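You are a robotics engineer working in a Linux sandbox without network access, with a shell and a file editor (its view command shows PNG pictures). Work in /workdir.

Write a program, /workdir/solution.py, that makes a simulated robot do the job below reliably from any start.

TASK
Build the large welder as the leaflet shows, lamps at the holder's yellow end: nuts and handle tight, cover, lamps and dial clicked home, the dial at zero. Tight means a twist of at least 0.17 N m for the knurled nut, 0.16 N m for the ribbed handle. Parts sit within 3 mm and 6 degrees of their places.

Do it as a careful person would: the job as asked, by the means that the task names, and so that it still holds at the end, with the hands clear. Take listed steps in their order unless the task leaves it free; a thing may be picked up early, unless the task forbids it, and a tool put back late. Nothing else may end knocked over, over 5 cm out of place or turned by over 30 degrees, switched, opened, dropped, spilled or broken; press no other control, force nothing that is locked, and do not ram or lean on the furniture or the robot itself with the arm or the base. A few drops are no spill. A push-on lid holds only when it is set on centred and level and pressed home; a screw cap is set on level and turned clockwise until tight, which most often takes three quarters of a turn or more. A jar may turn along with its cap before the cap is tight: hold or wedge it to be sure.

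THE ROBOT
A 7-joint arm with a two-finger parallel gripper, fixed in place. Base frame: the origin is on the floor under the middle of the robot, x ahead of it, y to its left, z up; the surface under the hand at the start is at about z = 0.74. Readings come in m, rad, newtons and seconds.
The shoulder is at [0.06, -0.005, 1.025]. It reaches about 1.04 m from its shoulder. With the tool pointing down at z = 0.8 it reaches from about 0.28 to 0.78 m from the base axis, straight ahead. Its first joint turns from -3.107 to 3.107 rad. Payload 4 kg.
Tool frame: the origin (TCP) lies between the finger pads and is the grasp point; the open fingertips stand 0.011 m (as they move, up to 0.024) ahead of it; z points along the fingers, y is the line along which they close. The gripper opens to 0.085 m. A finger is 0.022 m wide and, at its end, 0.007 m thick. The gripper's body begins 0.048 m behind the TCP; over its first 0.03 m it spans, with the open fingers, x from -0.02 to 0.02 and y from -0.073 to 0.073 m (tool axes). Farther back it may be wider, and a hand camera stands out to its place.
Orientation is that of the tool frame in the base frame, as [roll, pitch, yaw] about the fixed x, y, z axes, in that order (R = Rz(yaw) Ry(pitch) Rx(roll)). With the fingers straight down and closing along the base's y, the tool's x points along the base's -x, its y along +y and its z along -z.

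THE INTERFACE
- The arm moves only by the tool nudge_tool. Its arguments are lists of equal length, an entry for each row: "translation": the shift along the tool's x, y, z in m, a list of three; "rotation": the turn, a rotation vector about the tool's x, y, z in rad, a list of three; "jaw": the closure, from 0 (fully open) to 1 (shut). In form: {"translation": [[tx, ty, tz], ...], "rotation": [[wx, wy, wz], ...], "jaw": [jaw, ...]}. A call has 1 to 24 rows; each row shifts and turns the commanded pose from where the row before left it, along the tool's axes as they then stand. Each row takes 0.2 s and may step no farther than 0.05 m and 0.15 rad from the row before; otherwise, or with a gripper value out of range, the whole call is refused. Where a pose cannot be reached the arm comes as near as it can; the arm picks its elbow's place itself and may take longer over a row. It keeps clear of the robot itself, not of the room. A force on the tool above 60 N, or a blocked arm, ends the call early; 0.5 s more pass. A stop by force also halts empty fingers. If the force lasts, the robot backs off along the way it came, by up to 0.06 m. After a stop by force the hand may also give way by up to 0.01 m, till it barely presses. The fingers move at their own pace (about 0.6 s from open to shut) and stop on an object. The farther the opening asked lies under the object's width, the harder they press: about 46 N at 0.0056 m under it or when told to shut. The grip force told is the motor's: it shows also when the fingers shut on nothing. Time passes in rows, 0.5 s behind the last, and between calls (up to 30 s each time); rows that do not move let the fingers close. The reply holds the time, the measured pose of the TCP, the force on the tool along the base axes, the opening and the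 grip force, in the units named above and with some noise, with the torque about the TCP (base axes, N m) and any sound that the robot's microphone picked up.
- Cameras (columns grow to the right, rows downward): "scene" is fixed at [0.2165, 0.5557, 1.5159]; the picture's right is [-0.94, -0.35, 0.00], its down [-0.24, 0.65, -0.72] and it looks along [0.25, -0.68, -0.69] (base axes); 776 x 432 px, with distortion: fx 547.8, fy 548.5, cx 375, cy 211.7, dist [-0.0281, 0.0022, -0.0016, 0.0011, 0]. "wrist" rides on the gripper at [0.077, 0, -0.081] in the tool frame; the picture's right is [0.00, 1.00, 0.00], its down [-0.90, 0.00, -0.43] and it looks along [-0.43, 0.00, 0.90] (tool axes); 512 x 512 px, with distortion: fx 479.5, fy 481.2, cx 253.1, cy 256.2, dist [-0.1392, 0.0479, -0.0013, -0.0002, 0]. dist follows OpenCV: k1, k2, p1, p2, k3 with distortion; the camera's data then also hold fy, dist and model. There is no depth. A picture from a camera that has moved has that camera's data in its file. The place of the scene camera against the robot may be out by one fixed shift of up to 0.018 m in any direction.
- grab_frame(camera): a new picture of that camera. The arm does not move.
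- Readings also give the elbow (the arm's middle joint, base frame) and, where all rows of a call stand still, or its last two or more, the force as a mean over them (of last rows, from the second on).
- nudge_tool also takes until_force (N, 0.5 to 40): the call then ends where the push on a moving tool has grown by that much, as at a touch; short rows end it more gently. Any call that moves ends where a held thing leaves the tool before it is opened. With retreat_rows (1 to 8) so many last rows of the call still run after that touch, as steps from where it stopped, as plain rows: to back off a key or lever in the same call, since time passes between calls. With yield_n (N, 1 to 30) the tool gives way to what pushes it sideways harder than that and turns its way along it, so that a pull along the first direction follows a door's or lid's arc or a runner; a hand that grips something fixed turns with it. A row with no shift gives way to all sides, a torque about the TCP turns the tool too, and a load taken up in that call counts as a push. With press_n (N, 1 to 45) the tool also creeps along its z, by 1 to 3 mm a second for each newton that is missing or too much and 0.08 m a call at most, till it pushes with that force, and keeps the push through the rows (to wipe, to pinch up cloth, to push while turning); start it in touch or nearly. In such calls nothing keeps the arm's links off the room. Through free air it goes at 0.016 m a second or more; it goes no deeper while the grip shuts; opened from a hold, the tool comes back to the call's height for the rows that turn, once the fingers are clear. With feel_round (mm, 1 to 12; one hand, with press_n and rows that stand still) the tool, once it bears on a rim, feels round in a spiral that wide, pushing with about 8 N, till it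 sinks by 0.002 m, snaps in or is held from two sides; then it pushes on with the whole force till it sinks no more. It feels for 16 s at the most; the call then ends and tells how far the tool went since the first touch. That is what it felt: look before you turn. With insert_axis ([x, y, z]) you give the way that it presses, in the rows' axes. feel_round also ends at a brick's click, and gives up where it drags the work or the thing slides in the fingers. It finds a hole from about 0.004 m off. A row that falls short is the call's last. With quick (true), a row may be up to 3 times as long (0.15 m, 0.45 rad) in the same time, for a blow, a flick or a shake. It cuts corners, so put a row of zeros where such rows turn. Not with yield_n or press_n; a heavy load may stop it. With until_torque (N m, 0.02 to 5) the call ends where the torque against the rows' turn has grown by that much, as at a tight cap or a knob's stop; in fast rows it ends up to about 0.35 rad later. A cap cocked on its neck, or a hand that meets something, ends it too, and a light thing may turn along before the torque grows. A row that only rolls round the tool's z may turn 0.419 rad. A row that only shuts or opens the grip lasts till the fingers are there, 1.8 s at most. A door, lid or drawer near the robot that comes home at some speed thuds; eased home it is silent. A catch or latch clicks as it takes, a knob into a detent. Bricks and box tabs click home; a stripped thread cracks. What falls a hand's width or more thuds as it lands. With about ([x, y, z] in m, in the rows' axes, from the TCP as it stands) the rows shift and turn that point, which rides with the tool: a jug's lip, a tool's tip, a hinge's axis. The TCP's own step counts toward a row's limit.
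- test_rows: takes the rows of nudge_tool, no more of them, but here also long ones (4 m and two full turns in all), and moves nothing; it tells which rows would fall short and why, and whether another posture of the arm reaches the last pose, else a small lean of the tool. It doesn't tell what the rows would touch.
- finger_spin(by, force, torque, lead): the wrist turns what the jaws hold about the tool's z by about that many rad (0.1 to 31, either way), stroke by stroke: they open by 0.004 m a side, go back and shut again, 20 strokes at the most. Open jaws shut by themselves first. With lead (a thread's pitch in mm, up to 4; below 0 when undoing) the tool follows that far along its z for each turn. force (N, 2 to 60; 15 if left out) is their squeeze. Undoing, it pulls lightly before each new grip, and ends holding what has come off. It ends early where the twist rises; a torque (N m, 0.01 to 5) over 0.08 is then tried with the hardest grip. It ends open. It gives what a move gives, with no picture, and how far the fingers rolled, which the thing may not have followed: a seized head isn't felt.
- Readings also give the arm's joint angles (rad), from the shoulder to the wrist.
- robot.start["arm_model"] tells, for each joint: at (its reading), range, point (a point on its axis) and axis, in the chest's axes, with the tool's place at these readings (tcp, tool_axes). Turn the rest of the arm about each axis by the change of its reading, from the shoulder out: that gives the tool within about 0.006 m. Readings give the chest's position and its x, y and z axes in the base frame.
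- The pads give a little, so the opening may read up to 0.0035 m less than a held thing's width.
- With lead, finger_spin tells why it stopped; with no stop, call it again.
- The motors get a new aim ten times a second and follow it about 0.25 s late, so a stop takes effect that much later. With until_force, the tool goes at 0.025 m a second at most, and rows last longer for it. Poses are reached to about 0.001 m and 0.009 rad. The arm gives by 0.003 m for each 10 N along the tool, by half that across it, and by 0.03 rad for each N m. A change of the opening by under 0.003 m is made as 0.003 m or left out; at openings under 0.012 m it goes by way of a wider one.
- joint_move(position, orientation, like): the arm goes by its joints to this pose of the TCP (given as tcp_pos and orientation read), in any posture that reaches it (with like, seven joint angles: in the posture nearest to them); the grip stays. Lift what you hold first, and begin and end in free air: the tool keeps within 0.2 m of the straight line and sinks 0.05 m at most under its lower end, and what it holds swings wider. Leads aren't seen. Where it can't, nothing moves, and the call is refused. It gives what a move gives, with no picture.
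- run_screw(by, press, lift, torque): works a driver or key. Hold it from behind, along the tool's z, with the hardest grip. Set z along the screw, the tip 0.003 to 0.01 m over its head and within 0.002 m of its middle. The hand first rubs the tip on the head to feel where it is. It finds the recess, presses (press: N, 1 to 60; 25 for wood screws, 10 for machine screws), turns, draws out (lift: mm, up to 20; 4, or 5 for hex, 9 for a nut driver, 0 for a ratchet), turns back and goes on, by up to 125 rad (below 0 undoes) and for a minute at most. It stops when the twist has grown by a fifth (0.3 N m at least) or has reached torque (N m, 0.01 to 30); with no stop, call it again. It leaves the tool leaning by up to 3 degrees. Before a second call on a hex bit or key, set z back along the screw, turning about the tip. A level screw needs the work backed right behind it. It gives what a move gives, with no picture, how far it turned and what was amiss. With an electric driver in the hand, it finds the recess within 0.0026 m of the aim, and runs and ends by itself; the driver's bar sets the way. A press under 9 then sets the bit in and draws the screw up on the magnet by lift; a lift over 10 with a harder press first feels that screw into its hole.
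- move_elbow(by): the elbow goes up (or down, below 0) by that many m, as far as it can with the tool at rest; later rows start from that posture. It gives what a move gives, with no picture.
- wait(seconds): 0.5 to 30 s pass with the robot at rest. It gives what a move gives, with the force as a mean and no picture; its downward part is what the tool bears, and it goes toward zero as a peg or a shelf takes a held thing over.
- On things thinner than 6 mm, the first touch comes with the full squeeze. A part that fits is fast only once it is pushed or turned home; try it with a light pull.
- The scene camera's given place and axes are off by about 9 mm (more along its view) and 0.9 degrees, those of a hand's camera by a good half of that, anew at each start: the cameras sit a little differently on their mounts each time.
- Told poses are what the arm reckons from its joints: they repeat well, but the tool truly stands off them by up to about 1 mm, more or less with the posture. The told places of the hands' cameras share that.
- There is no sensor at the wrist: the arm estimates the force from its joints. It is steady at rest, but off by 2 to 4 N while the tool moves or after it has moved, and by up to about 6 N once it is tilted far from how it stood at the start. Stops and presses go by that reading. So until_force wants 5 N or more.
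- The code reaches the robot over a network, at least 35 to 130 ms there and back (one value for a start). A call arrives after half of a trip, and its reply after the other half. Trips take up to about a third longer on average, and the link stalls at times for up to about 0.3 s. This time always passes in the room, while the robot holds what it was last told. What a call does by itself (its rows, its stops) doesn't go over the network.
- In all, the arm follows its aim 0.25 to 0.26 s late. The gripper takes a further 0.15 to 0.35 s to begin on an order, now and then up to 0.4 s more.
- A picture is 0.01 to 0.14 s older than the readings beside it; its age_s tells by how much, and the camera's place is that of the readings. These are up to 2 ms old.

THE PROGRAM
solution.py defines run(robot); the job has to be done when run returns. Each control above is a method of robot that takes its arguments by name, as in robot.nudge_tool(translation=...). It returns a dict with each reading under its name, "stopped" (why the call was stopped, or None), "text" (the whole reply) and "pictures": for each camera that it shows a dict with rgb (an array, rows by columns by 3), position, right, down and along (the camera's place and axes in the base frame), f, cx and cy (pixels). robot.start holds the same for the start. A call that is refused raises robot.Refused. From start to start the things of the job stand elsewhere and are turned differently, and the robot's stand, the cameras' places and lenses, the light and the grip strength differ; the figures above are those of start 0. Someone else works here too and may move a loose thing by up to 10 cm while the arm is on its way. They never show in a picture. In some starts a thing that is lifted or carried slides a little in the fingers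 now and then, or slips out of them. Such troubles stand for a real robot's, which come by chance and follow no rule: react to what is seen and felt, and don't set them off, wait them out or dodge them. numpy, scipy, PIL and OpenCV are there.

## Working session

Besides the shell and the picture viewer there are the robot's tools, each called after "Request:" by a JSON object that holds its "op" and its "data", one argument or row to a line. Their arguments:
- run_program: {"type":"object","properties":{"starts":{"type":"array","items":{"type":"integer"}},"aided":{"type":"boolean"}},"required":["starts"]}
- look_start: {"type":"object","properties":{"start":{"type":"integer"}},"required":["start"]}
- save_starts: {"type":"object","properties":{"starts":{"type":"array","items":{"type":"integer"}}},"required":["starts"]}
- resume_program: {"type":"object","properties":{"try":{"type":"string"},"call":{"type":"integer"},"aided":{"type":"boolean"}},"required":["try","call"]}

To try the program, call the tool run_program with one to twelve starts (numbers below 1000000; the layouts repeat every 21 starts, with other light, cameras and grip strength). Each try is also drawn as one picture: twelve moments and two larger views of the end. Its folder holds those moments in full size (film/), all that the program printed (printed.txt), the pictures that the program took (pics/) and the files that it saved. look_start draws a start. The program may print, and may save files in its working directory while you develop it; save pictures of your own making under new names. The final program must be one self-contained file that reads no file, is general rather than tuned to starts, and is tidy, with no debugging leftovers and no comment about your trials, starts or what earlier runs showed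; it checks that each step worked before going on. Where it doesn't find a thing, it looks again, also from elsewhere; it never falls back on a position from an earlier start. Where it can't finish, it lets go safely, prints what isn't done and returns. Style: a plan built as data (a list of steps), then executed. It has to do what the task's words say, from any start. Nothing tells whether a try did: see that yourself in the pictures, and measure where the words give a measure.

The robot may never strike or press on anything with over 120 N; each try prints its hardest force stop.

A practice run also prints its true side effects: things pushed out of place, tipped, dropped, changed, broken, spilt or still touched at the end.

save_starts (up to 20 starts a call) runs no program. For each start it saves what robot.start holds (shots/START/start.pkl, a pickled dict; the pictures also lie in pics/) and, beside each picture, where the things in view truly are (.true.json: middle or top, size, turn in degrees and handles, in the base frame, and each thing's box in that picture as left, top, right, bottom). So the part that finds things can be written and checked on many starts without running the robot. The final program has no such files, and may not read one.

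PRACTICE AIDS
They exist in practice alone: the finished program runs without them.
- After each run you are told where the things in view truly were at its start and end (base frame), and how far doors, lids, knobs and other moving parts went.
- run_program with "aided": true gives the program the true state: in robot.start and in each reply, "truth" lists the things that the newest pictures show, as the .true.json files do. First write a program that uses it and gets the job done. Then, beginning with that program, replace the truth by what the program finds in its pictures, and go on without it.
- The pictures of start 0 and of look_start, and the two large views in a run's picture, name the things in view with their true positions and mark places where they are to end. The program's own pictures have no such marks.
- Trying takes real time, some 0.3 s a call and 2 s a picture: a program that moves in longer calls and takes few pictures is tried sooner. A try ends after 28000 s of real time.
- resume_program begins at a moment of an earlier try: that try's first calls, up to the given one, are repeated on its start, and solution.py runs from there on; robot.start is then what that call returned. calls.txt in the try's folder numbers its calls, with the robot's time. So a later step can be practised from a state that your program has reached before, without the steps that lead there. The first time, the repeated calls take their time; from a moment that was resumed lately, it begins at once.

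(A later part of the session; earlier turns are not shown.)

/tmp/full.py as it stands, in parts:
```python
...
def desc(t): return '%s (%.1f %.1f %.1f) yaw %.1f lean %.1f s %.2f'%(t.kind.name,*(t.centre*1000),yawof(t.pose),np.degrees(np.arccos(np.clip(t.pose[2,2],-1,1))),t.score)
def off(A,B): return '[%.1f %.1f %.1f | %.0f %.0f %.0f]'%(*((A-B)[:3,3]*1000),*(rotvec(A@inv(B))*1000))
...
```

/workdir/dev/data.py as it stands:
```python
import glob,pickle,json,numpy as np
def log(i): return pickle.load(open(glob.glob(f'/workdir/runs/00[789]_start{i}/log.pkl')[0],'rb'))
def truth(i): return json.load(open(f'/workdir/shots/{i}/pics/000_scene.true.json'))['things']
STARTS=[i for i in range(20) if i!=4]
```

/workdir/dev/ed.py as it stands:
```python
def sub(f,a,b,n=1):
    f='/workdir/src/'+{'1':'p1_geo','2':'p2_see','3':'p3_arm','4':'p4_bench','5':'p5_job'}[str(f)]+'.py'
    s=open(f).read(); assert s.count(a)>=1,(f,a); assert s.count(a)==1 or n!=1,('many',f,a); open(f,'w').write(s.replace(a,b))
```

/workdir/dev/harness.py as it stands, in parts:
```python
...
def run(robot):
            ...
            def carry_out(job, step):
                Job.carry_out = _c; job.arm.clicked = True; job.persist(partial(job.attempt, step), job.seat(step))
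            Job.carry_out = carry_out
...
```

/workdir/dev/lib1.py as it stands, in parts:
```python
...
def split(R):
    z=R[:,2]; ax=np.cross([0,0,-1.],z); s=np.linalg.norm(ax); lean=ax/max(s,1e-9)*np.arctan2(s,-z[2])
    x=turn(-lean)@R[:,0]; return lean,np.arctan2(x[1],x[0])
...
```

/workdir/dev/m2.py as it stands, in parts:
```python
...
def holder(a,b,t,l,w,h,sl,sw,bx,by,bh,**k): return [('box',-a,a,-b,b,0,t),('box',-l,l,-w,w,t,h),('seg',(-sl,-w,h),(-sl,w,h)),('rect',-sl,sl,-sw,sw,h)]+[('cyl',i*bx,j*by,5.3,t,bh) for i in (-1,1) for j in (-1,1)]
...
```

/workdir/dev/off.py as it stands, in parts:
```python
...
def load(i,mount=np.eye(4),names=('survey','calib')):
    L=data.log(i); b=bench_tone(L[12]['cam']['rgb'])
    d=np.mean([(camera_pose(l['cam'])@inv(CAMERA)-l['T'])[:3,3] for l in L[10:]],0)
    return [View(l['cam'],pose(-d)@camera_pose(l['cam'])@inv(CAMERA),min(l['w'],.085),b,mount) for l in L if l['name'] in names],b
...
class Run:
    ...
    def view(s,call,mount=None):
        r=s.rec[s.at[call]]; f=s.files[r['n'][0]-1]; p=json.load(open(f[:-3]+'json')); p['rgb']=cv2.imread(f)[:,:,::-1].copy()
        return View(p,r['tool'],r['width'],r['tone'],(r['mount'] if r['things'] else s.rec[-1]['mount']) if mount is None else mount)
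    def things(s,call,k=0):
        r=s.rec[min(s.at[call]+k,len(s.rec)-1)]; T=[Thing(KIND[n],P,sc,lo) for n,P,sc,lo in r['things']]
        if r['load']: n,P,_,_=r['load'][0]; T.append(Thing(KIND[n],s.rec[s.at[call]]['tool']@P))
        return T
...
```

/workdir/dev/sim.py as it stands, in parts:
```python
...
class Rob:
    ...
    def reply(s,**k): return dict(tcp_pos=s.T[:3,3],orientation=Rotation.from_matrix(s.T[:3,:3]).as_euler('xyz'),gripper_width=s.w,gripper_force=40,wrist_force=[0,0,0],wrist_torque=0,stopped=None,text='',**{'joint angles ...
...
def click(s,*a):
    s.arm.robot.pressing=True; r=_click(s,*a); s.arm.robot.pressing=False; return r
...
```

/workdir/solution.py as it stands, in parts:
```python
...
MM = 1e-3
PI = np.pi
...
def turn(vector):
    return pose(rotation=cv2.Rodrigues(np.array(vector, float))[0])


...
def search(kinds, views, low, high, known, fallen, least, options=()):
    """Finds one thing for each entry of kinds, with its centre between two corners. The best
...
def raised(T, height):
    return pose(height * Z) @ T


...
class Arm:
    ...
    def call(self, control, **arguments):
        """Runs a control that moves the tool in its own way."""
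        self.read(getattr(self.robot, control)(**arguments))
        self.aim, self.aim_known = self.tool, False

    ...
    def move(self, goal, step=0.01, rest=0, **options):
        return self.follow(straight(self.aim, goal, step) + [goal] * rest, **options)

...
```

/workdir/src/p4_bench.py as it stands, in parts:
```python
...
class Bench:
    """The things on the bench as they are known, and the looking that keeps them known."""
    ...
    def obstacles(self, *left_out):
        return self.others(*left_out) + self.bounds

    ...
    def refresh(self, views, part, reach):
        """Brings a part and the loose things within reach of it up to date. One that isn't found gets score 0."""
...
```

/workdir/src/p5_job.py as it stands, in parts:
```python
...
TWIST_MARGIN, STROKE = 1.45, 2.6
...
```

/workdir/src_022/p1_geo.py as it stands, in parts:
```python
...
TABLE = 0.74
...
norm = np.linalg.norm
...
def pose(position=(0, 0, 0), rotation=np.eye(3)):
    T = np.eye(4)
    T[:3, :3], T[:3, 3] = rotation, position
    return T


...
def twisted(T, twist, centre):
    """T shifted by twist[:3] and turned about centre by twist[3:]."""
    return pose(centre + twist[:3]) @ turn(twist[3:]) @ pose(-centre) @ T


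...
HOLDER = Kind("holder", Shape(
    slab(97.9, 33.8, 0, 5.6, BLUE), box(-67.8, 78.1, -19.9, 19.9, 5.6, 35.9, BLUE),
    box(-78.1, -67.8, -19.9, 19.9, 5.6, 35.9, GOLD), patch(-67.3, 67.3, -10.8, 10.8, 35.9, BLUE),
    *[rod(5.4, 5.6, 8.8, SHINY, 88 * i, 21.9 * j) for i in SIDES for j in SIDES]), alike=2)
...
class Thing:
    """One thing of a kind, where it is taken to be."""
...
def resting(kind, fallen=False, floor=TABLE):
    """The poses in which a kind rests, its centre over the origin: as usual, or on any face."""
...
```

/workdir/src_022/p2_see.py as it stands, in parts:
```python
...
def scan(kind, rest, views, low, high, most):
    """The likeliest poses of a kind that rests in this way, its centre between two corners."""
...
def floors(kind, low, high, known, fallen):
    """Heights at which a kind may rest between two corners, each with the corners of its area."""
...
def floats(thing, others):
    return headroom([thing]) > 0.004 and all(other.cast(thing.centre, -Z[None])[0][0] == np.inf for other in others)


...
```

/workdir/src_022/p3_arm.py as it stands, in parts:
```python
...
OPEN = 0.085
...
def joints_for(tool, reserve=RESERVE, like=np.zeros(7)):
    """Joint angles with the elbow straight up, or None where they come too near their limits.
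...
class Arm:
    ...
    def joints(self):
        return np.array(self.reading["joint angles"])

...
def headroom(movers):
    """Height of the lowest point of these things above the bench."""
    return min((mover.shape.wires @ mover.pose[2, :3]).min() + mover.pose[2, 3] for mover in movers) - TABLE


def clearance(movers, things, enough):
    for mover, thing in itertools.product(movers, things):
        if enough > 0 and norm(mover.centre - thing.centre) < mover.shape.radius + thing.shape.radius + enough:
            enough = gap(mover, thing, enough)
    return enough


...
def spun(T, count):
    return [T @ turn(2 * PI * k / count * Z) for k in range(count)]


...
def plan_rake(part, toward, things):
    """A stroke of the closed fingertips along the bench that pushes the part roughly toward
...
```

```bash
cd /workdir; sed -n '/== handle/,$p' runs/022_start45/log.txt | cut -c1-170 | head -50; grep -h "EXTRA heard" runs/0*/log.txt | awk '{$1="";$2="";print}' | sort | uniq -c; cat dev/sim.py | head -70
```

```text
 727 1582 == handle cpu 223 [-0.27, 0.74, 0.13, 0.96, -0.04, 1.6, 0.38]
 731 1589   seen handle (686.0 -598.8 756.7) yaw 164.2 lean 90.0 s 0.80 [-0.4 0.0 0.5 | -0 0 1] [79.1 57.1]
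 731 1589   STAGE handle (370.8 -370.7 786.5) yaw 0.0 lean 0.0 s 0.00 
 733 1593   last 0.98 e0.68 [-0.1 -0.6 0.0 | 0 -0 -2] lean 45
 736 1598   gripped 33.8/33.8 41N [0.4 -0.2 0.8 | -2 -3 -1]
 737 1598   hand [0.2 -0.0 0.0 | -0 -0 0] skew [-0. -0.  0.] e 0.65
 740 1605   hand [0.1 -0.0 -0.0  e 0.66
 742 1608   down -0.3 [0.4 0.0 -0.3 | -0 -0 2] [0.5 1.  7.1]
 748 1618   seen handle (372.3 -371.0 785.8) yaw 0.1 lean 0.0 s 0.87 [1.0 -0.4 -0.7 | 0 0 -0] [86.6 63.3]
 750 1620   last 1.03 e0.78 [0.3 -0.0 0.0 | 0 0 0] lean 0
 753 1625   gripped 33.8/33.8 40N [0.5 0.2 0.3 | 5 -3 0]
 754 1625   hand [-0.1 0.1 0.0 | -0 0 0] skew [ 0.1  0.  -0.1] e 0.70
 757 1630   hand [0.2 0.0 -0.6  e 0.68
 757 1630   base [0.4 -0.0 0.0 | 0 0 -1]  arm [0.2 -0.3 0.0 | 1 1 -3]
 759 1632   hand [0.2 0.0 -0.4  e 0.68
 759 1632   base [0.4 -0.0 0.0 | 0 0 -0]  arm [-0.0 -0.3 0.1 | 1 1 -2]
 762 1637   down 4.7 [0.3 -0.7 4.7 | 5 -3 -1] [-2.9 -0.1  1.6]
 764 1692   EXTRA heard pop
 764 1692   spin 4.119 the grip shut on nothing 0.9579298857827354 [-0.11, -0.23, -0.02]
 765 1694   spin 0.0 the jaws are shut, and hold nothing 0.9579298857827354 [-0.09, -0.22, -0.02]
 766 1696   spin 0.0 the jaws are shut, and hold nothing 0.9579298857827354 [-0.09, -0.22, -0.02]
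 767 1698   spin 0.0 the jaws are shut, and hold nothing 0.9579298857827354 [-0.09, -0.23, -0.02]
 773 1707   rebase plate [0.1 0.1 0.0 | 0 -0 -2]
 773 1707   rebase flange [0.2 -0.6 0.0 | -0 -0 -4]
 773 1707   rebase thermostat [0.0 0.0 0.0 | 0 0 0]
 773 1707   rebase cover [0.6 -0.5 0.0 | -0 -0 6]
 773 1707   check [30.1 40.9] [-0.1 0.6 92.5 | -3141 46 0]
 773 1707   TROUBLE the handle isn't in its place
 780 1718   seen handle (552.7 -214.4 940.0) yaw -89.2 lean 0.0 s 0.25 [0.4 0.3 -93.0 | -0 3142 0] [11.8 10.9]
 780 1718   SOUGHT handle (581.0 -237.7 937.8) yaw 0.0 lean 0.0 s 0.49
 782 1729   last 1.16 e0.55 [0.4 0.3 0.0 | 0 0 0] lean 0
 785 1734   gripped 35.7/33.8 40N [-0.2 0.7 0.1 | -2 -3 -0]
 786 1734   hand [0.4 0.0 0.0 | -0 0 0] skew [ 0.8  0.  -1.1] e 0.52
 789 1738   hand [-0.0 0.1 0.3  e 0.52
 789 1738   base [-0.1 1.7 0.0 | 0 -0 10] wide arm [0.2 0.3 -0.3 | -1 -2 -1]
 792 1740   hand [0.0 -0.0 0.3  e 0.54
 792 1740   base [-0.2 0.0 0.0 | 0 -0 1]  arm [0.4 -0.2 1.9 | -4 -6 -0]
 797 1747   down 19.2 [3.6 -0.8 19.2 | -17 -20 3] [-2.   0.2  2.7]
 799 1765   FELT [2.7 -0.9 18.5 | -18 -30 41] [ 0.  -1.1  9.5] 
 805 1769   hand [0.0 -0.0 0.0  e 0.54
 805 1769   base [0.2 -0.0 0.0 | 0 -0 1]  arm [-0.9 0.1 -1.3 | 0 3 2]
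 808 1771   hand [-0.1 -0.0 0.1  e 0.55
 808 1771   base [-0.3 1.9 0.0 | 0 -0 2] wide arm [0.7 -0.2 1.5 | -3 -2 1]
 812 1777   down 18.7 [4.2 -0.5 18.7 | -18 -25 6] [-0.6  0.6  2.2]
 814 1794   FELT [3.4 -1.0 18.6 | -14 -30 31] [-0.3  1.3  9.4] 
 820 1798   hand [0.0 0.0 -0.0  e 0.55
 820 1798   base [0.6 1.8 0.0 | 0 -0 16] wide arm [-0.4 0.2 -1.1 | -4 2 -3]
 823 1801   hand [-0.0 0.0 0.1  e 0.54
 823 1801   base [-0.1 0.1 0.0 | 0 -0 1]  arm [0.2 -0.3 1.2 | -7 -2 -2]
 827 1806   down 18.9 [4.1 1.3 18.9 | -14 -22 7] [-2.8 -0.5  3.9]
      1   EXTRA heard pop
    128   EXTRA heard snap
     10   EXTRA heard thud
# planning-only run of the whole job on known layouts: python3 sim.py [-v] starts
import off as O
from off import *
V='-v' in sys.argv
def layout(i):
    th=[Thing(KIND[n],T,.7) for n,T,s in pickle.load(open(f'found{i}.pkl','rb'))]
    dz=TABLE-th[0].pose[2,3]
    for t in th:
        t.pose=raised(t.pose,dz)
    for t in th:
        t.loose=bool(t.kind.hold)
        if t.loose and .004<headroom([t]) and floats(t,[o for o in th if o is not t]): t.pose=raised(t.pose,-headroom([t]))
    return th
class Rob:
    Refused=KeyError
    def __init__(s): s.T=tool_for([0,.1,0,1.6,0,1.4,0]); s.w=.085; s.rows=0; s.q=joints_for(s.T); s.start=s.reply()
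    def reply(s,**k): return dict(tcp_pos=s.T[:3,3],orientation=Rotation.from_matrix(s.T[:3,:3]).as_euler('xyz'),gripper_width=s.w,gripper_force=40,wrist_force=[0,0,0],wrist_torque=0,stopped=None,text='',**{'joint angles':s.q,'fingers rolled':0})|k
    def nudge_tool(s,translation,rotation,jaw,**k):
        for t,r in zip(translation,rotation):
            assert norm(t)<=.05 and norm(r)<=.15
            s.T=s.T@pose(t)@turn(r); s.rows+=1
            q=joints_for(s.T,-.02,s.q); s.q=s.q if q is None else q
            if joints_for(s.T,-.02) is None and not getattr(s,'bad',0)==s.rows-1: out.append('UNREACH')
            if joints_for(s.T,-.02) is None: s.bad=s.rows
        s.w=OPEN*(1-jaw[-1]); h=s.job.hand
        if jaw[-1]==1 and h.grip and not s.pressing: s.w=h.grip.width
        return s.reply(heard='snap' if k.get('press_n',0)>12 else None)
    def wait(s,**k): return s.reply()
    def finger_spin(s,**k): return s.reply(stopped='torque asked')
class VW:
    def __init__(s,a): s.tool=a.tool; s.width=a.width; s.pose=s.tool@CAMERA; s.eye=s.pose[:3,3]
O.fit=lambda t,*a,**k: Thing(t.kind,t.pose)
def _rate(t,*a): t.score=.7; return t
O.rate=_rate; O.settle=lambda t,*a,**k:Thing(t.kind,t.pose,.7); O.edge_score=lambda *a:.7
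Bench.snap=lambda s:VW(s.arm); Bench.refresh=lambda s,v,p,r:setattr(p,'score',.7); Bench.take_stock=lambda s,v:[setattr(t,'score',.7) for t in s.things]; Bench.photograph=lambda s:(0,0,0); Bench.develop=lambda *a:0
_click=Job.click
def click(s,*a):
    s.arm.robot.pressing=True; r=_click(s,*a); s.arm.robot.pressing=False; return r
Job.click=click
_ins=Job.insert
def insert(s,step,goal):
    _ins(s,step,goal); s.tried=getattr(s,'tried',set()); first=step.name not in s.tried; s.tried.add(step.name)
    return 0 if first and FLIPS else .006
Job.insert=insert; FLIPS='-f' in sys.argv
out=[]; cur=['']
def lg(*a):
    s=' '.join(map(str,a)).strip()
    if s.startswith('TROUBLE'): m=cur[0]+':!'+s[8:]; m in out or out.append(m)
    elif s.startswith('STAGE'): out.append(cur[0]+':stage'+'R'*('ROUGH' in s)+('('+s[6:10]+')' if s[6:10] not in cur[0] else ''))
    elif s.startswith('RAKE'): out.append(cur[0]+':rake')
    elif V and s.startswith('last') and not s.endswith(' 0'): out.append(cur[0]+':'+s.split()[-1])
O.log=lg
def simulate(th,steps=PLAN):
    r=Rob(); r.pressing=False; job=r.job=Job(r); job.bench.things=th; job.bench.holder=th[0]; job.bench.bounds=[Thing(k,th[0].pose,loose=False) for k in NEXT_DOOR]; job.fitted['holder']=th[0]
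    cur[0]='room'; job.persist(job.make_room,np.eye(4))
    for st in steps:
        cur[0]=st.name.replace('second ','2').replace('first ','1')[:7]
        try: job.carry_out(st)
        except Trouble as e:
            p=[t for t in job.bench.things if t.kind is st.kind and t.loose]; out.append('FAIL '+(desc(p[0])[:-7] if p else ''))
            if not p: break
            p[0].pose=job.seat(st); p[0].loose=False; job.fitted[st.name]=p[0]
    try: job.withdraw()
    except Trouble as e: out.append('WITHDRAW '+str(e))
    return job
if __name__=='__main__':
    for i in [int(a) for a in sys.argv[1:] if a[0]!='-']:
        out.clear(); t0=time.time(); job=simulate(layout(i)); print(i,'%.0fs'%(time.time()-t0),job.arm.robot.rows,'; '.join(out),flush=True)
```

```bash
cd /workdir/dev; export OMP_NUM_THREADS=1 OPENBLAS_NUM_THREADS=1; python3 - <<'E'
from ed import sub
sub(2,'''        best = max(options, key=lambda option: option.score - 0.08 * (option.fallen + floats(option, known)))''','''        best = max(options, key=lambda option: option.score - oddness(option, known))''')
sub(2,'''def sunk(thing, other):''','''def oddness(thing, others):
    """By how much this pose has to fit better than a usual one. A plain underside fits almost anything."""
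    overturned, buried = thing.pose[2, 2] < -0.9, headroom([thing]) < -0.005
    return 0.08 * floats(thing, others) + thing.fallen * (0.08 + 0.07 * overturned + 0.15 * buried)


def sunk(thing, other):''')
sub(3,'''        self.opening, self.clicked = min(OPEN, self.width), False
''','''        self.opening, self.sound = min(OPEN, self.width), None
''')
sub(3,'''    def read(self, reply):
        self.reading = reply
        self.clicked |= any(sound in str(reply.get("heard")) for sound in ("snap", "click"))
''','''    @property
    def clicked(self):
        return self.sound in ("snap", "click")

    def read(self, reply):
        """Takes in a reply, and keeps the last sound of something clicking home or popping off."""
        self.reading = reply
        self.sound = [self.sound, *re.findall("snap|click|pop", str(reply.get("heard")))][-1]
''')
sub(1,'import itertools\n','import itertools\nimport re\n')
sub(5,'''        self.arm.clicked, self.hand.cleared = False, []''','''        self.arm.sound, self.hand.cleared = None, []''')
sub(5,'''        if step.click:
            firm = self.click(step, part)''','''        if step.click or firm and arm.sound == "pop" and step.base == "cover":
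            firm = self.click(step, part)''')
sub(5,'''        spin = joints_for(start, -0.2)[6]
''','''        spin = arm.joints[6]
''')
E
sed -i 's/job.arm.clicked = True/job.arm.sound = "snap"/' harness.py
sed -i "s/'fingers rolled':0})|k/'fingers rolled':0,'strokes':1})|k/" sim.py
grep -n "clicked" ../src/*.py harness.py | cut -c1-140; python3 sim.py 12; grep -h " spin" ../runs/025*/log.txt | cut -c1-150; grep -h "finger_spin" ../runs/025*/joints.txt | head
```

```text
../src/p3_arm.py:112:    def clicked(self):
../src/p5_job.py:8:    on axis, if that names one), and is guided over the last stroke mm. One that is then clicked
../src/p5_job.py:350:            if short < enough or arm.clicked:
../src/p5_job.py:384:        """Presses the part with the closed fingertips, harder and harder; True once it has clicked."""
../src/p5_job.py:394:            done = arm.clicked
../src/p5_job.py:399:        if not arm.clicked:
../src/p5_job.py:403:        return arm.clicked
../src/p5_job.py:437:        seated, slid, firm = arm.clicked or self.sits(step, part, step.proud * MM + 0.002), False, True
harness.py:47:        if s.get('clicked'):
12 96s 2796 1nut:stage(knur); white l:stage; red lam:stage; handle:stage; handle:stage
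   1 1644   spin 1.204 2  [ 0.1 -0.5 -0.3] [0.22, -1.2] 50.5
   3 1658   spin 2.601 2  [-0.1  0.2 -0.6] [0.34, -1.14] 49.0
   5 1671   spin 2.601 2  [-0.4 -0.4 -1.7] [0.4, -1.11] 50.5
   7 1685   spin 2.601 2  [-0.7  0.1 -1.8] [0.41, -1.11] 50.5
   9 1698   spin 2.601 2  [-0.4  0.3 -2.7] [0.41, -1.11] 49.0
  11 1711   spin 2.601 2  [-0.4 -0.3 -3.6] [0.42, -1.1] 50.5
  13 1725   spin 2.601 2  [-0.5  0.1 -3.7] [0.42, -1.1] 50.5
  15 1746   spin 1.606 3 e to the torque asked for [-1.3 -0.1 -4.3] [0.03, 0.37] 49.8
  17 1761   spin 0.035 2 e to the torque asked for [ 0.4  0.2 -3.9] [-0.18, 1.12] 49.0
1 finger_spin [-0.29, 0.6, 0.22, 1.3, -0.13, 1.25, -1.2]
3 finger_spin [-0.22, 0.61, 0.34, 1.31, -0.21, 1.25, -1.14]
5 finger_spin [-0.2, 0.62, 0.4, 1.31, -0.25, 1.27, -1.11]
7 finger_spin [-0.18, 0.62, 0.41, 1.31, -0.24, 1.26, -1.11]
9 finger_spin [-0.18, 0.61, 0.41, 1.32, -0.26, 1.25, -1.11]
11 finger_spin [-0.18, 0.62, 0.42, 1.32, -0.26, 1.26, -1.1]
13 finger_spin [-0.18, 0.62, 0.42, 1.32, -0.26, 1.25, -1.1]
15 finger_spin [-0.4, 0.6, 0.03, 1.32, -0.03, 1.22, 0.37]
17 finger_spin [-0.52, 0.61, -0.18, 1.31, 0.1, 1.23, 1.12]
```

```bash
cd /workdir; for d in runs/022_start{24,43,46,48}; do sed -n '/== first nut/,/== thermostat/p' $d/log.txt | grep -E "spin|down|check" | cut -c1-130; echo; done; grep -n "def screw" -A16 src_022/p5_job.py; ls runs/022_start45/state_* | tr '\n' ' '; grep "== " runs/022_start45/log.txt | cut -c1-40 | tr '\n' ';'
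```

```text
 350  579   down -0.0 [0.5 0.1 -0.0 | 2 -5 1] [-1.7  0.2  0.7]
 367  610   down 0.7 [-0.3 -0.1 0.7 | 4 -1 2] [-0.8 -1.1  5. ]
 407  682   down 1.0 [-0.1 0.2 1.0 | 2 -1 0] [-1.8 -0.4  3.8]
 430  719   down 5.9 [-0.1 0.0 5.9 | 1 -2 -0] [ 0.  -0.5 -2.1]
 432  781   spin 16.057  0.8972547920271311 [-0.06, 0.01, 0.05]
 433  852   spin 15.708  0.8972547920271311 [0.05, -0.08, 0.11]
 434  891   spin 5.62 the twist at the wrist rose to the torque asked for 0.8968547920271311 [-0.03, -0.15, 0.06]
 440  902   check [79.1 78.7] [-0.2 -0.3 0.1 | 0 -0 0]
 499  997   down -0.4 [0.9 -0.1 -0.4 | -0 4 3] [ 1.1 -0.2  0. ]
 520 1026   down 6.1 [0.1 0.1 6.1 | 0 -3 2] [-0.2 -1.8 -1.5]
 522 1088   spin 15.882  0.8965547920271311 [0.24, 0.25, 0.04]
 523 1159   spin 15.708  0.8958547920271311 [-0.15, 0.21, -0.01]
 524 1198   spin 5.62 the twist at the wrist rose to the torque asked for 0.8959547920271311 [0.18, 0.07, -0.08]
 530 1208   check [77.6 78.7] [-0.3 -0.2 0.7 | 0 -0 -0]

 358  614   down -0.2 [-0.6 -0.4 -0.2 | -0 0 1] [3.2 1.9 4.6]
 375  645   down 1.1 [-0.3 -1.0 1.1 | 7 -4 -2] [-1.9  0.5  7.8]
 396  681   down 0.4 [-0.0 -0.3 0.4 | -3 1 5] [0.  1.8 4.1]
 403  689   check [78.5 80.8] [0.7 0.4 0.6 | -0 -0 -0]
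 445  776   down 5.8 [0.0 0.3 5.8 | 0 -2 -0] [0.  1.3 1.1]
 447  838   spin 16.057  0.8969686369810167 [-0.14, 0.2, 0.12]
 448  908   spin 15.708  0.8957686369810167 [-0.06, 0.1, 0.02]
 449  948   spin 5.62 the twist at the wrist rose to the torque asked for 0.8966686369810167 [-0.07, 0.02, 0.03]
 455  958   check [79.4 79.4] [-0.1 -0.3 -0.3 | -0 0 -0]
 473  984   down 6.0 [0.5 -0.2 6.0 | 1 2 -0] [-0.1  1.7  1.1]
 475 1046   spin 15.882  0.8972686369810167 [-0.06, -0.08, -0.04]
 476 1117   spin 15.708  0.8960686369810167 [-0.11, 0.07, -0.07]
 477 1165   spin 6.301 the twist at the wrist rose to the torque asked for 0.8962686369810167 [0.05, 0.27, 0.04]
 483 1174   check [76.7 81.3] [-0.5 0.4 -0.1 | -0 0 0]

 314  514   down 0.5 [0.0 -0.0 0.5 | -2 1 -0] [0.5 1.1 3.7]
 332  547   down 1.1 [0.1 -0.4 1.1 | 3 -3 -2] [-1.3  2.7  3.6]
 357  591   down 1.1 [0.6 -0.6 1.1 | -2 -2 -2] [-0.2  2.6  6.9]
 364  600   check [77.6 80.7] [0.0 0.4 0.8 | -0 0 -0]
 381  646   down 0.1 [0.6 0.1 0.1 | -6 0 0] [0.8 0.6 4.8]
 402  685   down 1.6 [0.5 -0.0 1.6 | 5 -3 -1] [-1.9  2.2  5.8]
 425  724   down 5.8 [0.2 -0.7 5.8 | 2 1 0] [-0.1  1.4  0.9]
 427  786   spin 16.057  0.8977497337374066 [-0.28, 0.14, -0.11]
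 428  856   spin 15.708  0.8963497337374067 [-0.25, 0.15, -0.02]
 429  895   spin 5.62 the twist at the wrist rose to the torque asked for 0.8967497337374066 [-0.26, 0.25, -0.14]
 435  905   check [79.4 80.1] [-0.1 -0.0 0.6 | 0 0 -0]
 453  932   down 5.4 [0.6 0.3 5.4 | 2 1 -1] [-0.6  3.  -0.6]
 455  993   spin 15.882  0.8965497337374067 [-0.11, 0.12, -0.04]
 456 1064   spin 15.708  0.8964497337374067 [-0.28, 0.09, -0.1]
 457 1105   spin 5.829 the twist at the wrist rose to the torque asked for 0.8973497337374067 [-0.35, 0.17, -0.04]
 471 1130   check [78.4 82.1] [0.3 -0.5 0.6 | 0 0 -0]

 326  523   down 1.1 [0.8 0.1 1.1 | -3 0 1] [-1.4  0.   2.9]
 345  558   down 1.0 [0.2 -0.5 1.0 | -2 1 1] [-2.3  0.7  3.2]
 367  605   down 0.4 [0.5 -0.2 0.4 | -2 -2 0] [-2.1 -0.7  4.3]
 374  613   check [77.7 80.6] [-0.3 0.1 0.1 | -0 0 0]
 391  657   down 0.3 [-0.1 0.5 0.3 | 0 -2 -1] [-0.2  2.6  0.6]
 409  688   down 0.6 [0.0 -0.1 0.6 | 0 -2 2] [-2.6  1.5  3. ]
 432  725   down 5.9 [0.1 0.0 5.9 | 0 -2 2] [-0.5 -0.2  0.5]
 434  787   spin 16.057  0.897318917298756 [0.13, 0.04, 0.05]
 435  858   spin 15.708  0.8967189172987561 [0.26, -0.05, -0.03]
 436  897   spin 5.62 the twist at the wrist rose to the torque asked for 0.8968189172987561 [0.21, -0.03, -0.02]
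 442  907   check [80.7 81. ] [-0.0 -0.1 0.2 | -0 0 -0]
 460  931   down 6.2 [0.0 -0.1 6.2 | 0 -2 -1] [ 0.   0.5 -0.9]
 462  992   spin 16.057  0.898118917298756 [0.26, -0.27, -0.06]
 463 1063   spin 15.708  0.8965189172987561 [0.36, 0.0, -0.12]
 464 1102   spin 5.62 the twist at the wrist rose to the torque asked for 0.8969189172987561 [0.25, -0.3, -0.15]
 470 1113   check [74.6 81.2] [0.0 -0.1 0.3 | 0 0 0]

354:    def screw(self, step):
355-        """Spins the held part down its thread; True once it bears the twist."""
356-        arm = self.arm
357-        for _ in range(4):
358-            arm.call("finger_spin", by=20, lead=0.15, torque=TWIST_MARGIN * step.twist, force=20)
359-            log("  spin", arm.reading["fingers rolled"], arm.stopped, arm.tool[2, 3], arm.reading["wrist_torque"])  #DEV
360-            if "torque asked" in arm.stopped:
361-                log("   ", arm.reading["text"][:400].replace("\n", " | "))  #DEV
362-                return True
363-        return False
364-
365-    def set_pointer(self, step, part):
366-        """Grips the dial where it sits and turns it to zero."""
367-        arm, plan = self.arm, self.plan(step, part, part.pose)
368-        if plan is None:
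369-            return part
370-        self.hand.grasp(part, *plan[:2])
runs/022_start45/state_112.pkl runs/022_start45/state_136.pkl runs/022_start45/state_161.pkl runs/022_start45/state_186.pkl runs/022_start45/state_211.pkl runs/022_start45/state_237.pkl runs/022_start45/state_262.pkl runs/022_start45/state_286.pkl runs/022_start45/state_310.pkl runs/022_start45/state_334.pkl runs/022_start45/state_463.pkl runs/022_start45/state_509.pkl runs/022_start45/state_538.pkl runs/022_start45/state_562.pkl runs/022_start45/state_592.pkl runs/022_start45/state_627.pkl runs/022_start45/state_676.pkl runs/022_start45/state_727.pkl runs/022_start45/state_88.pkl   88  177 == plate cpu 83 [0.29, 0.63, -; 112  211 == probe cpu 84 [-0.28, 0.84, ; 136  244 == first heater cpu 86 [-0.3, ; 161  286 == second heater cpu 90 [-0.3,; 186  325 == first ceramic spacer cpu 95; 211  365 == second ceramic spacer cpu 9; 237  408 == heat shield cpu 105 [-0.35,; 262  446 == first short spacer cpu 106 ; 286  479 == second short spacer cpu 108; 310  515 == flange cpu 109 [-0.33, 0.76; 334  550 == first nut cpu 112 [-0.36, 0; 463  943 == second nut cpu 138 [-0.27, ; 509 1173 == thermostat cpu 141 [-0.31, ; 538 1231 == cooler cpu 148 [-0.32, 0.75; 562 1276 == cover cpu 161 [-0.28, 0.74,; 592 1327 == dial cpu 164 [-0.28, 0.75, ; 627 1380 == white lamp cpu 167 [-0.31, ; 676 1470 == red lamp cpu 187 [-0.39, 0.; 727 1582 == handle cpu 223 [-0.27, 0.74;
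```

```bash
cd /workdir/dev; export OMP_NUM_THREADS=1 OPENBLAS_NUM_THREADS=1; python3 - <<'E'
from ed import sub
sub(5,'''        arm, start = self.arm, self.arm.tool
        spin = arm.joints[6]
        wound, stroke = start @ turn((spin - STROKE / 2) * Z), np.clip(spin + STROKE / 2, 0.5, STROKE)
        for _ in range(21):
            arm.call("finger_spin", by=float(stroke), lead=step.lead, torque=TWIST_MARGIN * step.twist, force=20)
            tight, arm.opening, stroke = "torque asked" in arm.stopped, arm.width, STROKE
''','''        arm, spin = self.arm, self.arm.joints[6]
        start = arm.tool  #DEV
        wound, stroke = arm.tool @ turn((spin - STROKE / 2) * Z), np.clip(spin + STROKE / 2, 0.5, STROKE)
        for _ in range(21):
            arm.call("finger_spin", by=float(stroke), lead=step.lead, torque=TWIST_MARGIN * step.twist, force=20)
            tight, rolled = "torque asked" in arm.stopped, arm.reading["fingers rolled"]
''')
sub(5,'''            if tight and arm.reading["fingers rolled"] < 0.5 or arm.stopped and not tight:
                return tight
            arm.move(raised(wound, (arm.aim - wound)[2, 3]), 0.02, rest=2)
''','''            if tight and rolled < 0.5 or arm.stopped and not tight:
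                return tight
            wound, stroke, arm.opening = raised(wound, -step.lead * MM * rolled / (2 * PI)), STROKE, arm.width
            arm.move(wound, 0.02, rest=2)
''')
E
cd ..; grep -n "def screw" -A18 src/p5_job.py | cut -c1-150; python3 build.py final; python3 -m pyflakes solution.py 2>&1 | head; wc solution.py; awk 'length>130' solution.py | wc -l; head -c 600 runs/022_start45/calls.txt; grep -h "spin .* [a-z]" runs/0{1,2}*/log.txt | sed -E 's/.*spin [-0-9.]+ ([0-9] )?//; s/ ?0\.[89][0-9]+.*//; s/\[.*//' | sort | uniq -c
```

```text
356:    def screw(self, step):
357-        """Spins the held part down its thread; True once it bears the twist from a fresh grip, too.
358-        The strokes keep to the middle of the wrist's range, since the tool strays near its end."""
359-        arm, spin = self.arm, self.arm.joints[6]
360-        start = arm.tool  #DEV
361-        wound, stroke = arm.tool @ turn((spin - STROKE / 2) * Z), np.clip(spin + STROKE / 2, 0.5, STROKE)
362-        for _ in range(21):
363-            arm.call("finger_spin", by=float(stroke), lead=step.lead, torque=TWIST_MARGIN * step.twist, force=20)
364-            tight, rolled = "torque asked" in arm.stopped, arm.reading["fingers rolled"]
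365-            log("  spin", arm.reading["fingers rolled"], arm.reading["strokes"], arm.stopped[-25:], (arm.tool - start)[:3, 3] * 1000, np.round(arm
366-            if tight and rolled < 0.5 or arm.stopped and not tight:
367-                return tight
368-            wound, stroke, arm.opening = raised(wound, -step.lead * MM * rolled / (2 * PI)), STROKE, arm.width
369-            arm.move(wound, 0.02, rest=2)
370-        return False
371-
372-    def set_pointer(self, step, part):
373-        """Grips the dial where it sits and turns it to zero."""
374-        arm, plan = self.arm, self.plan(step, part, part.pose)
1929 lines
python3.13: No module named pyflakes
 1929 12074 95233 solution.py
5
1 8.2 s joint_move
2 8.2 s grab_frame
3 11.0 s nudge_tool
4 11.0 s grab_frame
5 12.6 s nudge_tool
6 12.6 s grab_frame
7 14.2 s nudge_tool
8 14.2 s grab_frame
9 15.8 s nudge_tool
10 15.8 s grab_frame
11 17.4 s nudge_tool
12 17.5 s grab_frame
13 19.0 s nudge_tool
14 19.1 s grab_frame
15 20.6 s nudge_tool
16 20.6 s grab_frame
17 22.2 s nudge_tool
18 22.3 s grab_frame
19 24.0 s nudge_tool
20 24.1 s grab_frame
21 25.6 s nudge_tool
22 25.7 s grab_frame
23 27.2 s nudge_tool
24 27.3 s grab_frame
25 28.7 s nudge_tool
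26 28.7 s grab_frame
27 30.3 s nudge_tool
28 30.3 s grab_frame
29 31.7 s nudge_tool
30      1  342  605   spin t: 604.6; tcp_pos: 
      1  343  675   spin t: 675.0; tcp_pos: 
      1  344  714   spin t: 713.5; tcp_pos: 
      1  350  577   spin t: 576.8; tcp_pos: 
      1  351  648   spin t: 647.8; tcp_pos: 
      1  352  687   spin t: 686.9; tcp_pos: 
      1  390  837   spin t: 837.3; tcp_pos: 
      1  391  909   spin t: 909.2; tcp_pos: 
      1  392  948   spin t: 948.0; tcp_pos: 
      2 e to the torque asked for 
      5 the grip shut on nothing
     15 the jaws are shut, and hold nothing
    115 the twist at the wrist rose to the torque asked for
```

```bash
cd /workdir; cat > dev/lint.py <<'E'
import ast,re,sys,builtins
src=open('/workdir/solution.py').read(); tree=ast.parse(src)
words=re.findall(r'[A-Za-z_]\w*',src)
from collections import Counter
C=Counter(words)
for n in ast.walk(tree):
    if isinstance(n,(ast.FunctionDef,ast.ClassDef)) and C[n.name]<2 and not n.name.startswith('__'): print('unused def',n.name)
    if isinstance(n,ast.alias) and C[(n.asname or n.name).split('.')[0]]<2: print('unused import',n.name)
    if isinstance(n,ast.FunctionDef):
        st={x.id for x in ast.walk(n) if isinstance(x,ast.Name) and isinstance(x.ctx,ast.Store)}|{a.arg for a in n.args.args}
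        ld={x.id for x in ast.walk(n) if isinstance(x,ast.Name) and isinstance(x.ctx,ast.Load)}
        for s in st-ld-{'_','self'}: print('unused local',n.name,s)
for n in tree.body:
    if isinstance(n,ast.Assign):
        for x in ast.walk(n):
            if isinstance(x,ast.Name) and isinstance(x.ctx,ast.Store) and C[x.id]<2: print('unused global',x.id)
known={x.id for x in ast.walk(tree) if isinstance(x,ast.Name) and isinstance(x.ctx,ast.Store)}|{x.arg for x in ast.walk(tree) if isinstance(x,ast.arg)}|{n.name for n in ast.walk(tree) if isinstance(n,(ast.FunctionDef,ast.ClassDef,ast.ExceptHandler))}|{(n.asname or n.name) for n in ast.walk(tree) if isinstance(n,ast.alias)}|set(dir(builtins))
print('undefined',{x.id for x in ast.walk(tree) if isinstance(x,ast.Name)}-known)
for i,l in enumerate(src.splitlines(),1):
    if len(l)>128 or re.search(r'DEV|open\(|log\(".|print\(',l): print(i,len(l),l.strip()[:110])
E
python3 dev/lint.py; cat build.py
```

```text
unused def run
undefined set()
633 131 plane = np.array([[cell, 0, low[0] - rim * cell], [0, cell, low[1] - rim * cell], [0, 0, level * 2 * cell], [0
679 149 for guess in scan(kind, rest, views, *area, kinds.count(kind) + 1 + (floor == TABLE) * (2 + fallen * int(14 * 
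755 131 return twisted(np.eye(4), errors[:6], np.zeros(3)), Thing(HOLDER, twisted(holder.pose, errors[6:], holder.cent
1184 142 and all(clearance([Thing(part.kind, pose(share * shift) @ part.pose)], things, 1) > 0.01 * share for share in 
1656 130 plan = headroom([part]) < 0.004 and norm((spot - part.centre)[:2]) > 0.07 and plan_rake(part, spot, bench.obst
1691 133 rests = [T @ S for rest in resting(load.kind, True) for S in spun(rest, 1 if load.kind.same else 24) for T in 
1925 88 print(f"Stopped: {trouble}. Not done: {', '.join(step.name for step in left)}.")
1929 56 print(f"The hand stays where it is: {trouble}.")
import sys,glob
src=''.join(open(f).read() for f in sorted(glob.glob('/workdir/src/p*.py')))
if 'final' in sys.argv:
    src=''.join(l for l in src.splitlines(True) if '#DEV' not in l)
else:
    src+='\n\n'+open('/workdir/dev/draw.py').read()+open('/workdir/dev/harness.py').read()
compile(src,'solution.py','exec')
open('/workdir/solution.py','w').write(src); print(len(src.splitlines()),'lines')
```

```bash
cd /workdir/dev; export OMP_NUM_THREADS=1 OPENBLAS_NUM_THREADS=1; python3 - <<'E'
from ed import sub
sub(2,'''            plane = np.array([[cell, 0, low[0] - rim * cell], [0, cell, low[1] - rim * cell], [0, 0, level * 2 * cell], [0, 0, 1]])
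''','''            x, y = low[:2] - rim * cell
            plane = np.array([[cell, 0, x], [0, cell, y], [0, 0, level * 2 * cell], [0, 0, 1]])
''')
sub(2,'''    options = list(options)
    for kind in dict.fromkeys(kinds):
        guesses = [guess for floor, *area in floors(kind, low, high, known, fallen) for rest in resting(kind, fallen, floor)
                   for guess in scan(kind, rest, views, *area, kinds.count(kind) + 1 + (floor == TABLE) * (2 + fallen * int(14 * norm(high - low))))]
''','''    options, spares = list(options), 2 + fallen * int(14 * norm(high - low))
    for kind in dict.fromkeys(kinds):
        guesses = [guess for floor, *area in floors(kind, low, high, known, fallen) for rest in resting(kind, fallen, floor)
                   for guess in scan(kind, rest, views, *area, kinds.count(kind) + 1 + spares * (floor == TABLE))]
''')
sub(2,'''    return twisted(np.eye(4), errors[:6], np.zeros(3)), Thing(HOLDER, twisted(holder.pose, errors[6:], holder.centre), loose=False)
''','''    mount = twisted(np.eye(4), errors[:6], np.zeros(3))
    return mount, Thing(HOLDER, twisted(holder.pose, errors[6:], holder.centre), loose=False)
''')
sub(3,'''                and all(clearance([Thing(part.kind, pose(share * shift) @ part.pose)], things, 1) > 0.01 * share for share in (0.3, 0.6, 1))):
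''','''                and all(clearance([Thing(part.kind, pose(share * shift) @ part.pose)], things, 1) > 0.01 * share
                        for share in (0.3, 0.6, 1))):
''')
sub(5,'''        plan = headroom([part]) < 0.004 and norm((spot - part.centre)[:2]) > 0.07 and plan_rake(part, spot, bench.obstacles(part))
''','''        worthwhile = headroom([part]) < 0.004 and norm((spot - part.centre)[:2]) > 0.07
        plan = worthwhile and plan_rake(part, spot, bench.obstacles(part))
''')
sub(5,'''        rests = [T @ S for rest in resting(load.kind, True) for S in spun(rest, 1 if load.kind.same else 24) for T in spun(spot, 12)]
''','''        rests = [T @ S for rest in resting(load.kind, True) for S in spun(rest, 1 if load.kind.same else 24)
                 for T in spun(spot, 12)]
''')
E
cat > t71.py <<'E'
from off import *
class A: tool=np.eye(4)
for name,cs,nm in (('022_start27',(562,564),'cover'),('022_start51',(570,572),'dial')):
    r=Run(name); b=Bench(A()); b.things=r.things(cs[0]); b.holder=b.things[0]
    part=[t for t in b.things if t.kind.name==nm][0]; b.refresh([r.view(c) for c in cs],part,0.06); print(desc(part))
E
python3 t71.py; python3 sim.py 4; cd ..; python3 build.py final && python3 dev/lint.py; python3 build.py; ls dev/resume.txt dev/survey_only; cp -r src src_026
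```

```text
  seen cover (610.4 -388.9 759.7) yaw -50.5 lean 0.0 s 0.79 [-0.2 0.1 0.1 | 0 0 -2] [79.26 41.95]
cover (610.4 -388.9 759.6) yaw -50.5 lean 0.0 s 0.79
  seen dial (650.0 -477.0 748.0) yaw 59.0 lean 0.0 s 0.79 [0.4 -0.1 -0.1 | 0 0 -1] 
dial (650.0 -477.0 748.1) yaw 59.0 lean 0.0 s 0.79
4 90s 2735 1nut:stage(knur); white l:stage; red lam:stage; handle:stage
1934 lines
unused def run
undefined set()
1930 88 print(f"Stopped: {trouble}. Not done: {', '.join(step.name for step in left)}.")
1934 56 print(f"The hand stays where it is: {trouble}.")
2045 lines
ls: cannot access 'dev/resume.txt': No such file or directory
ls: cannot access 'dev/survey_only': No such file or directory
```

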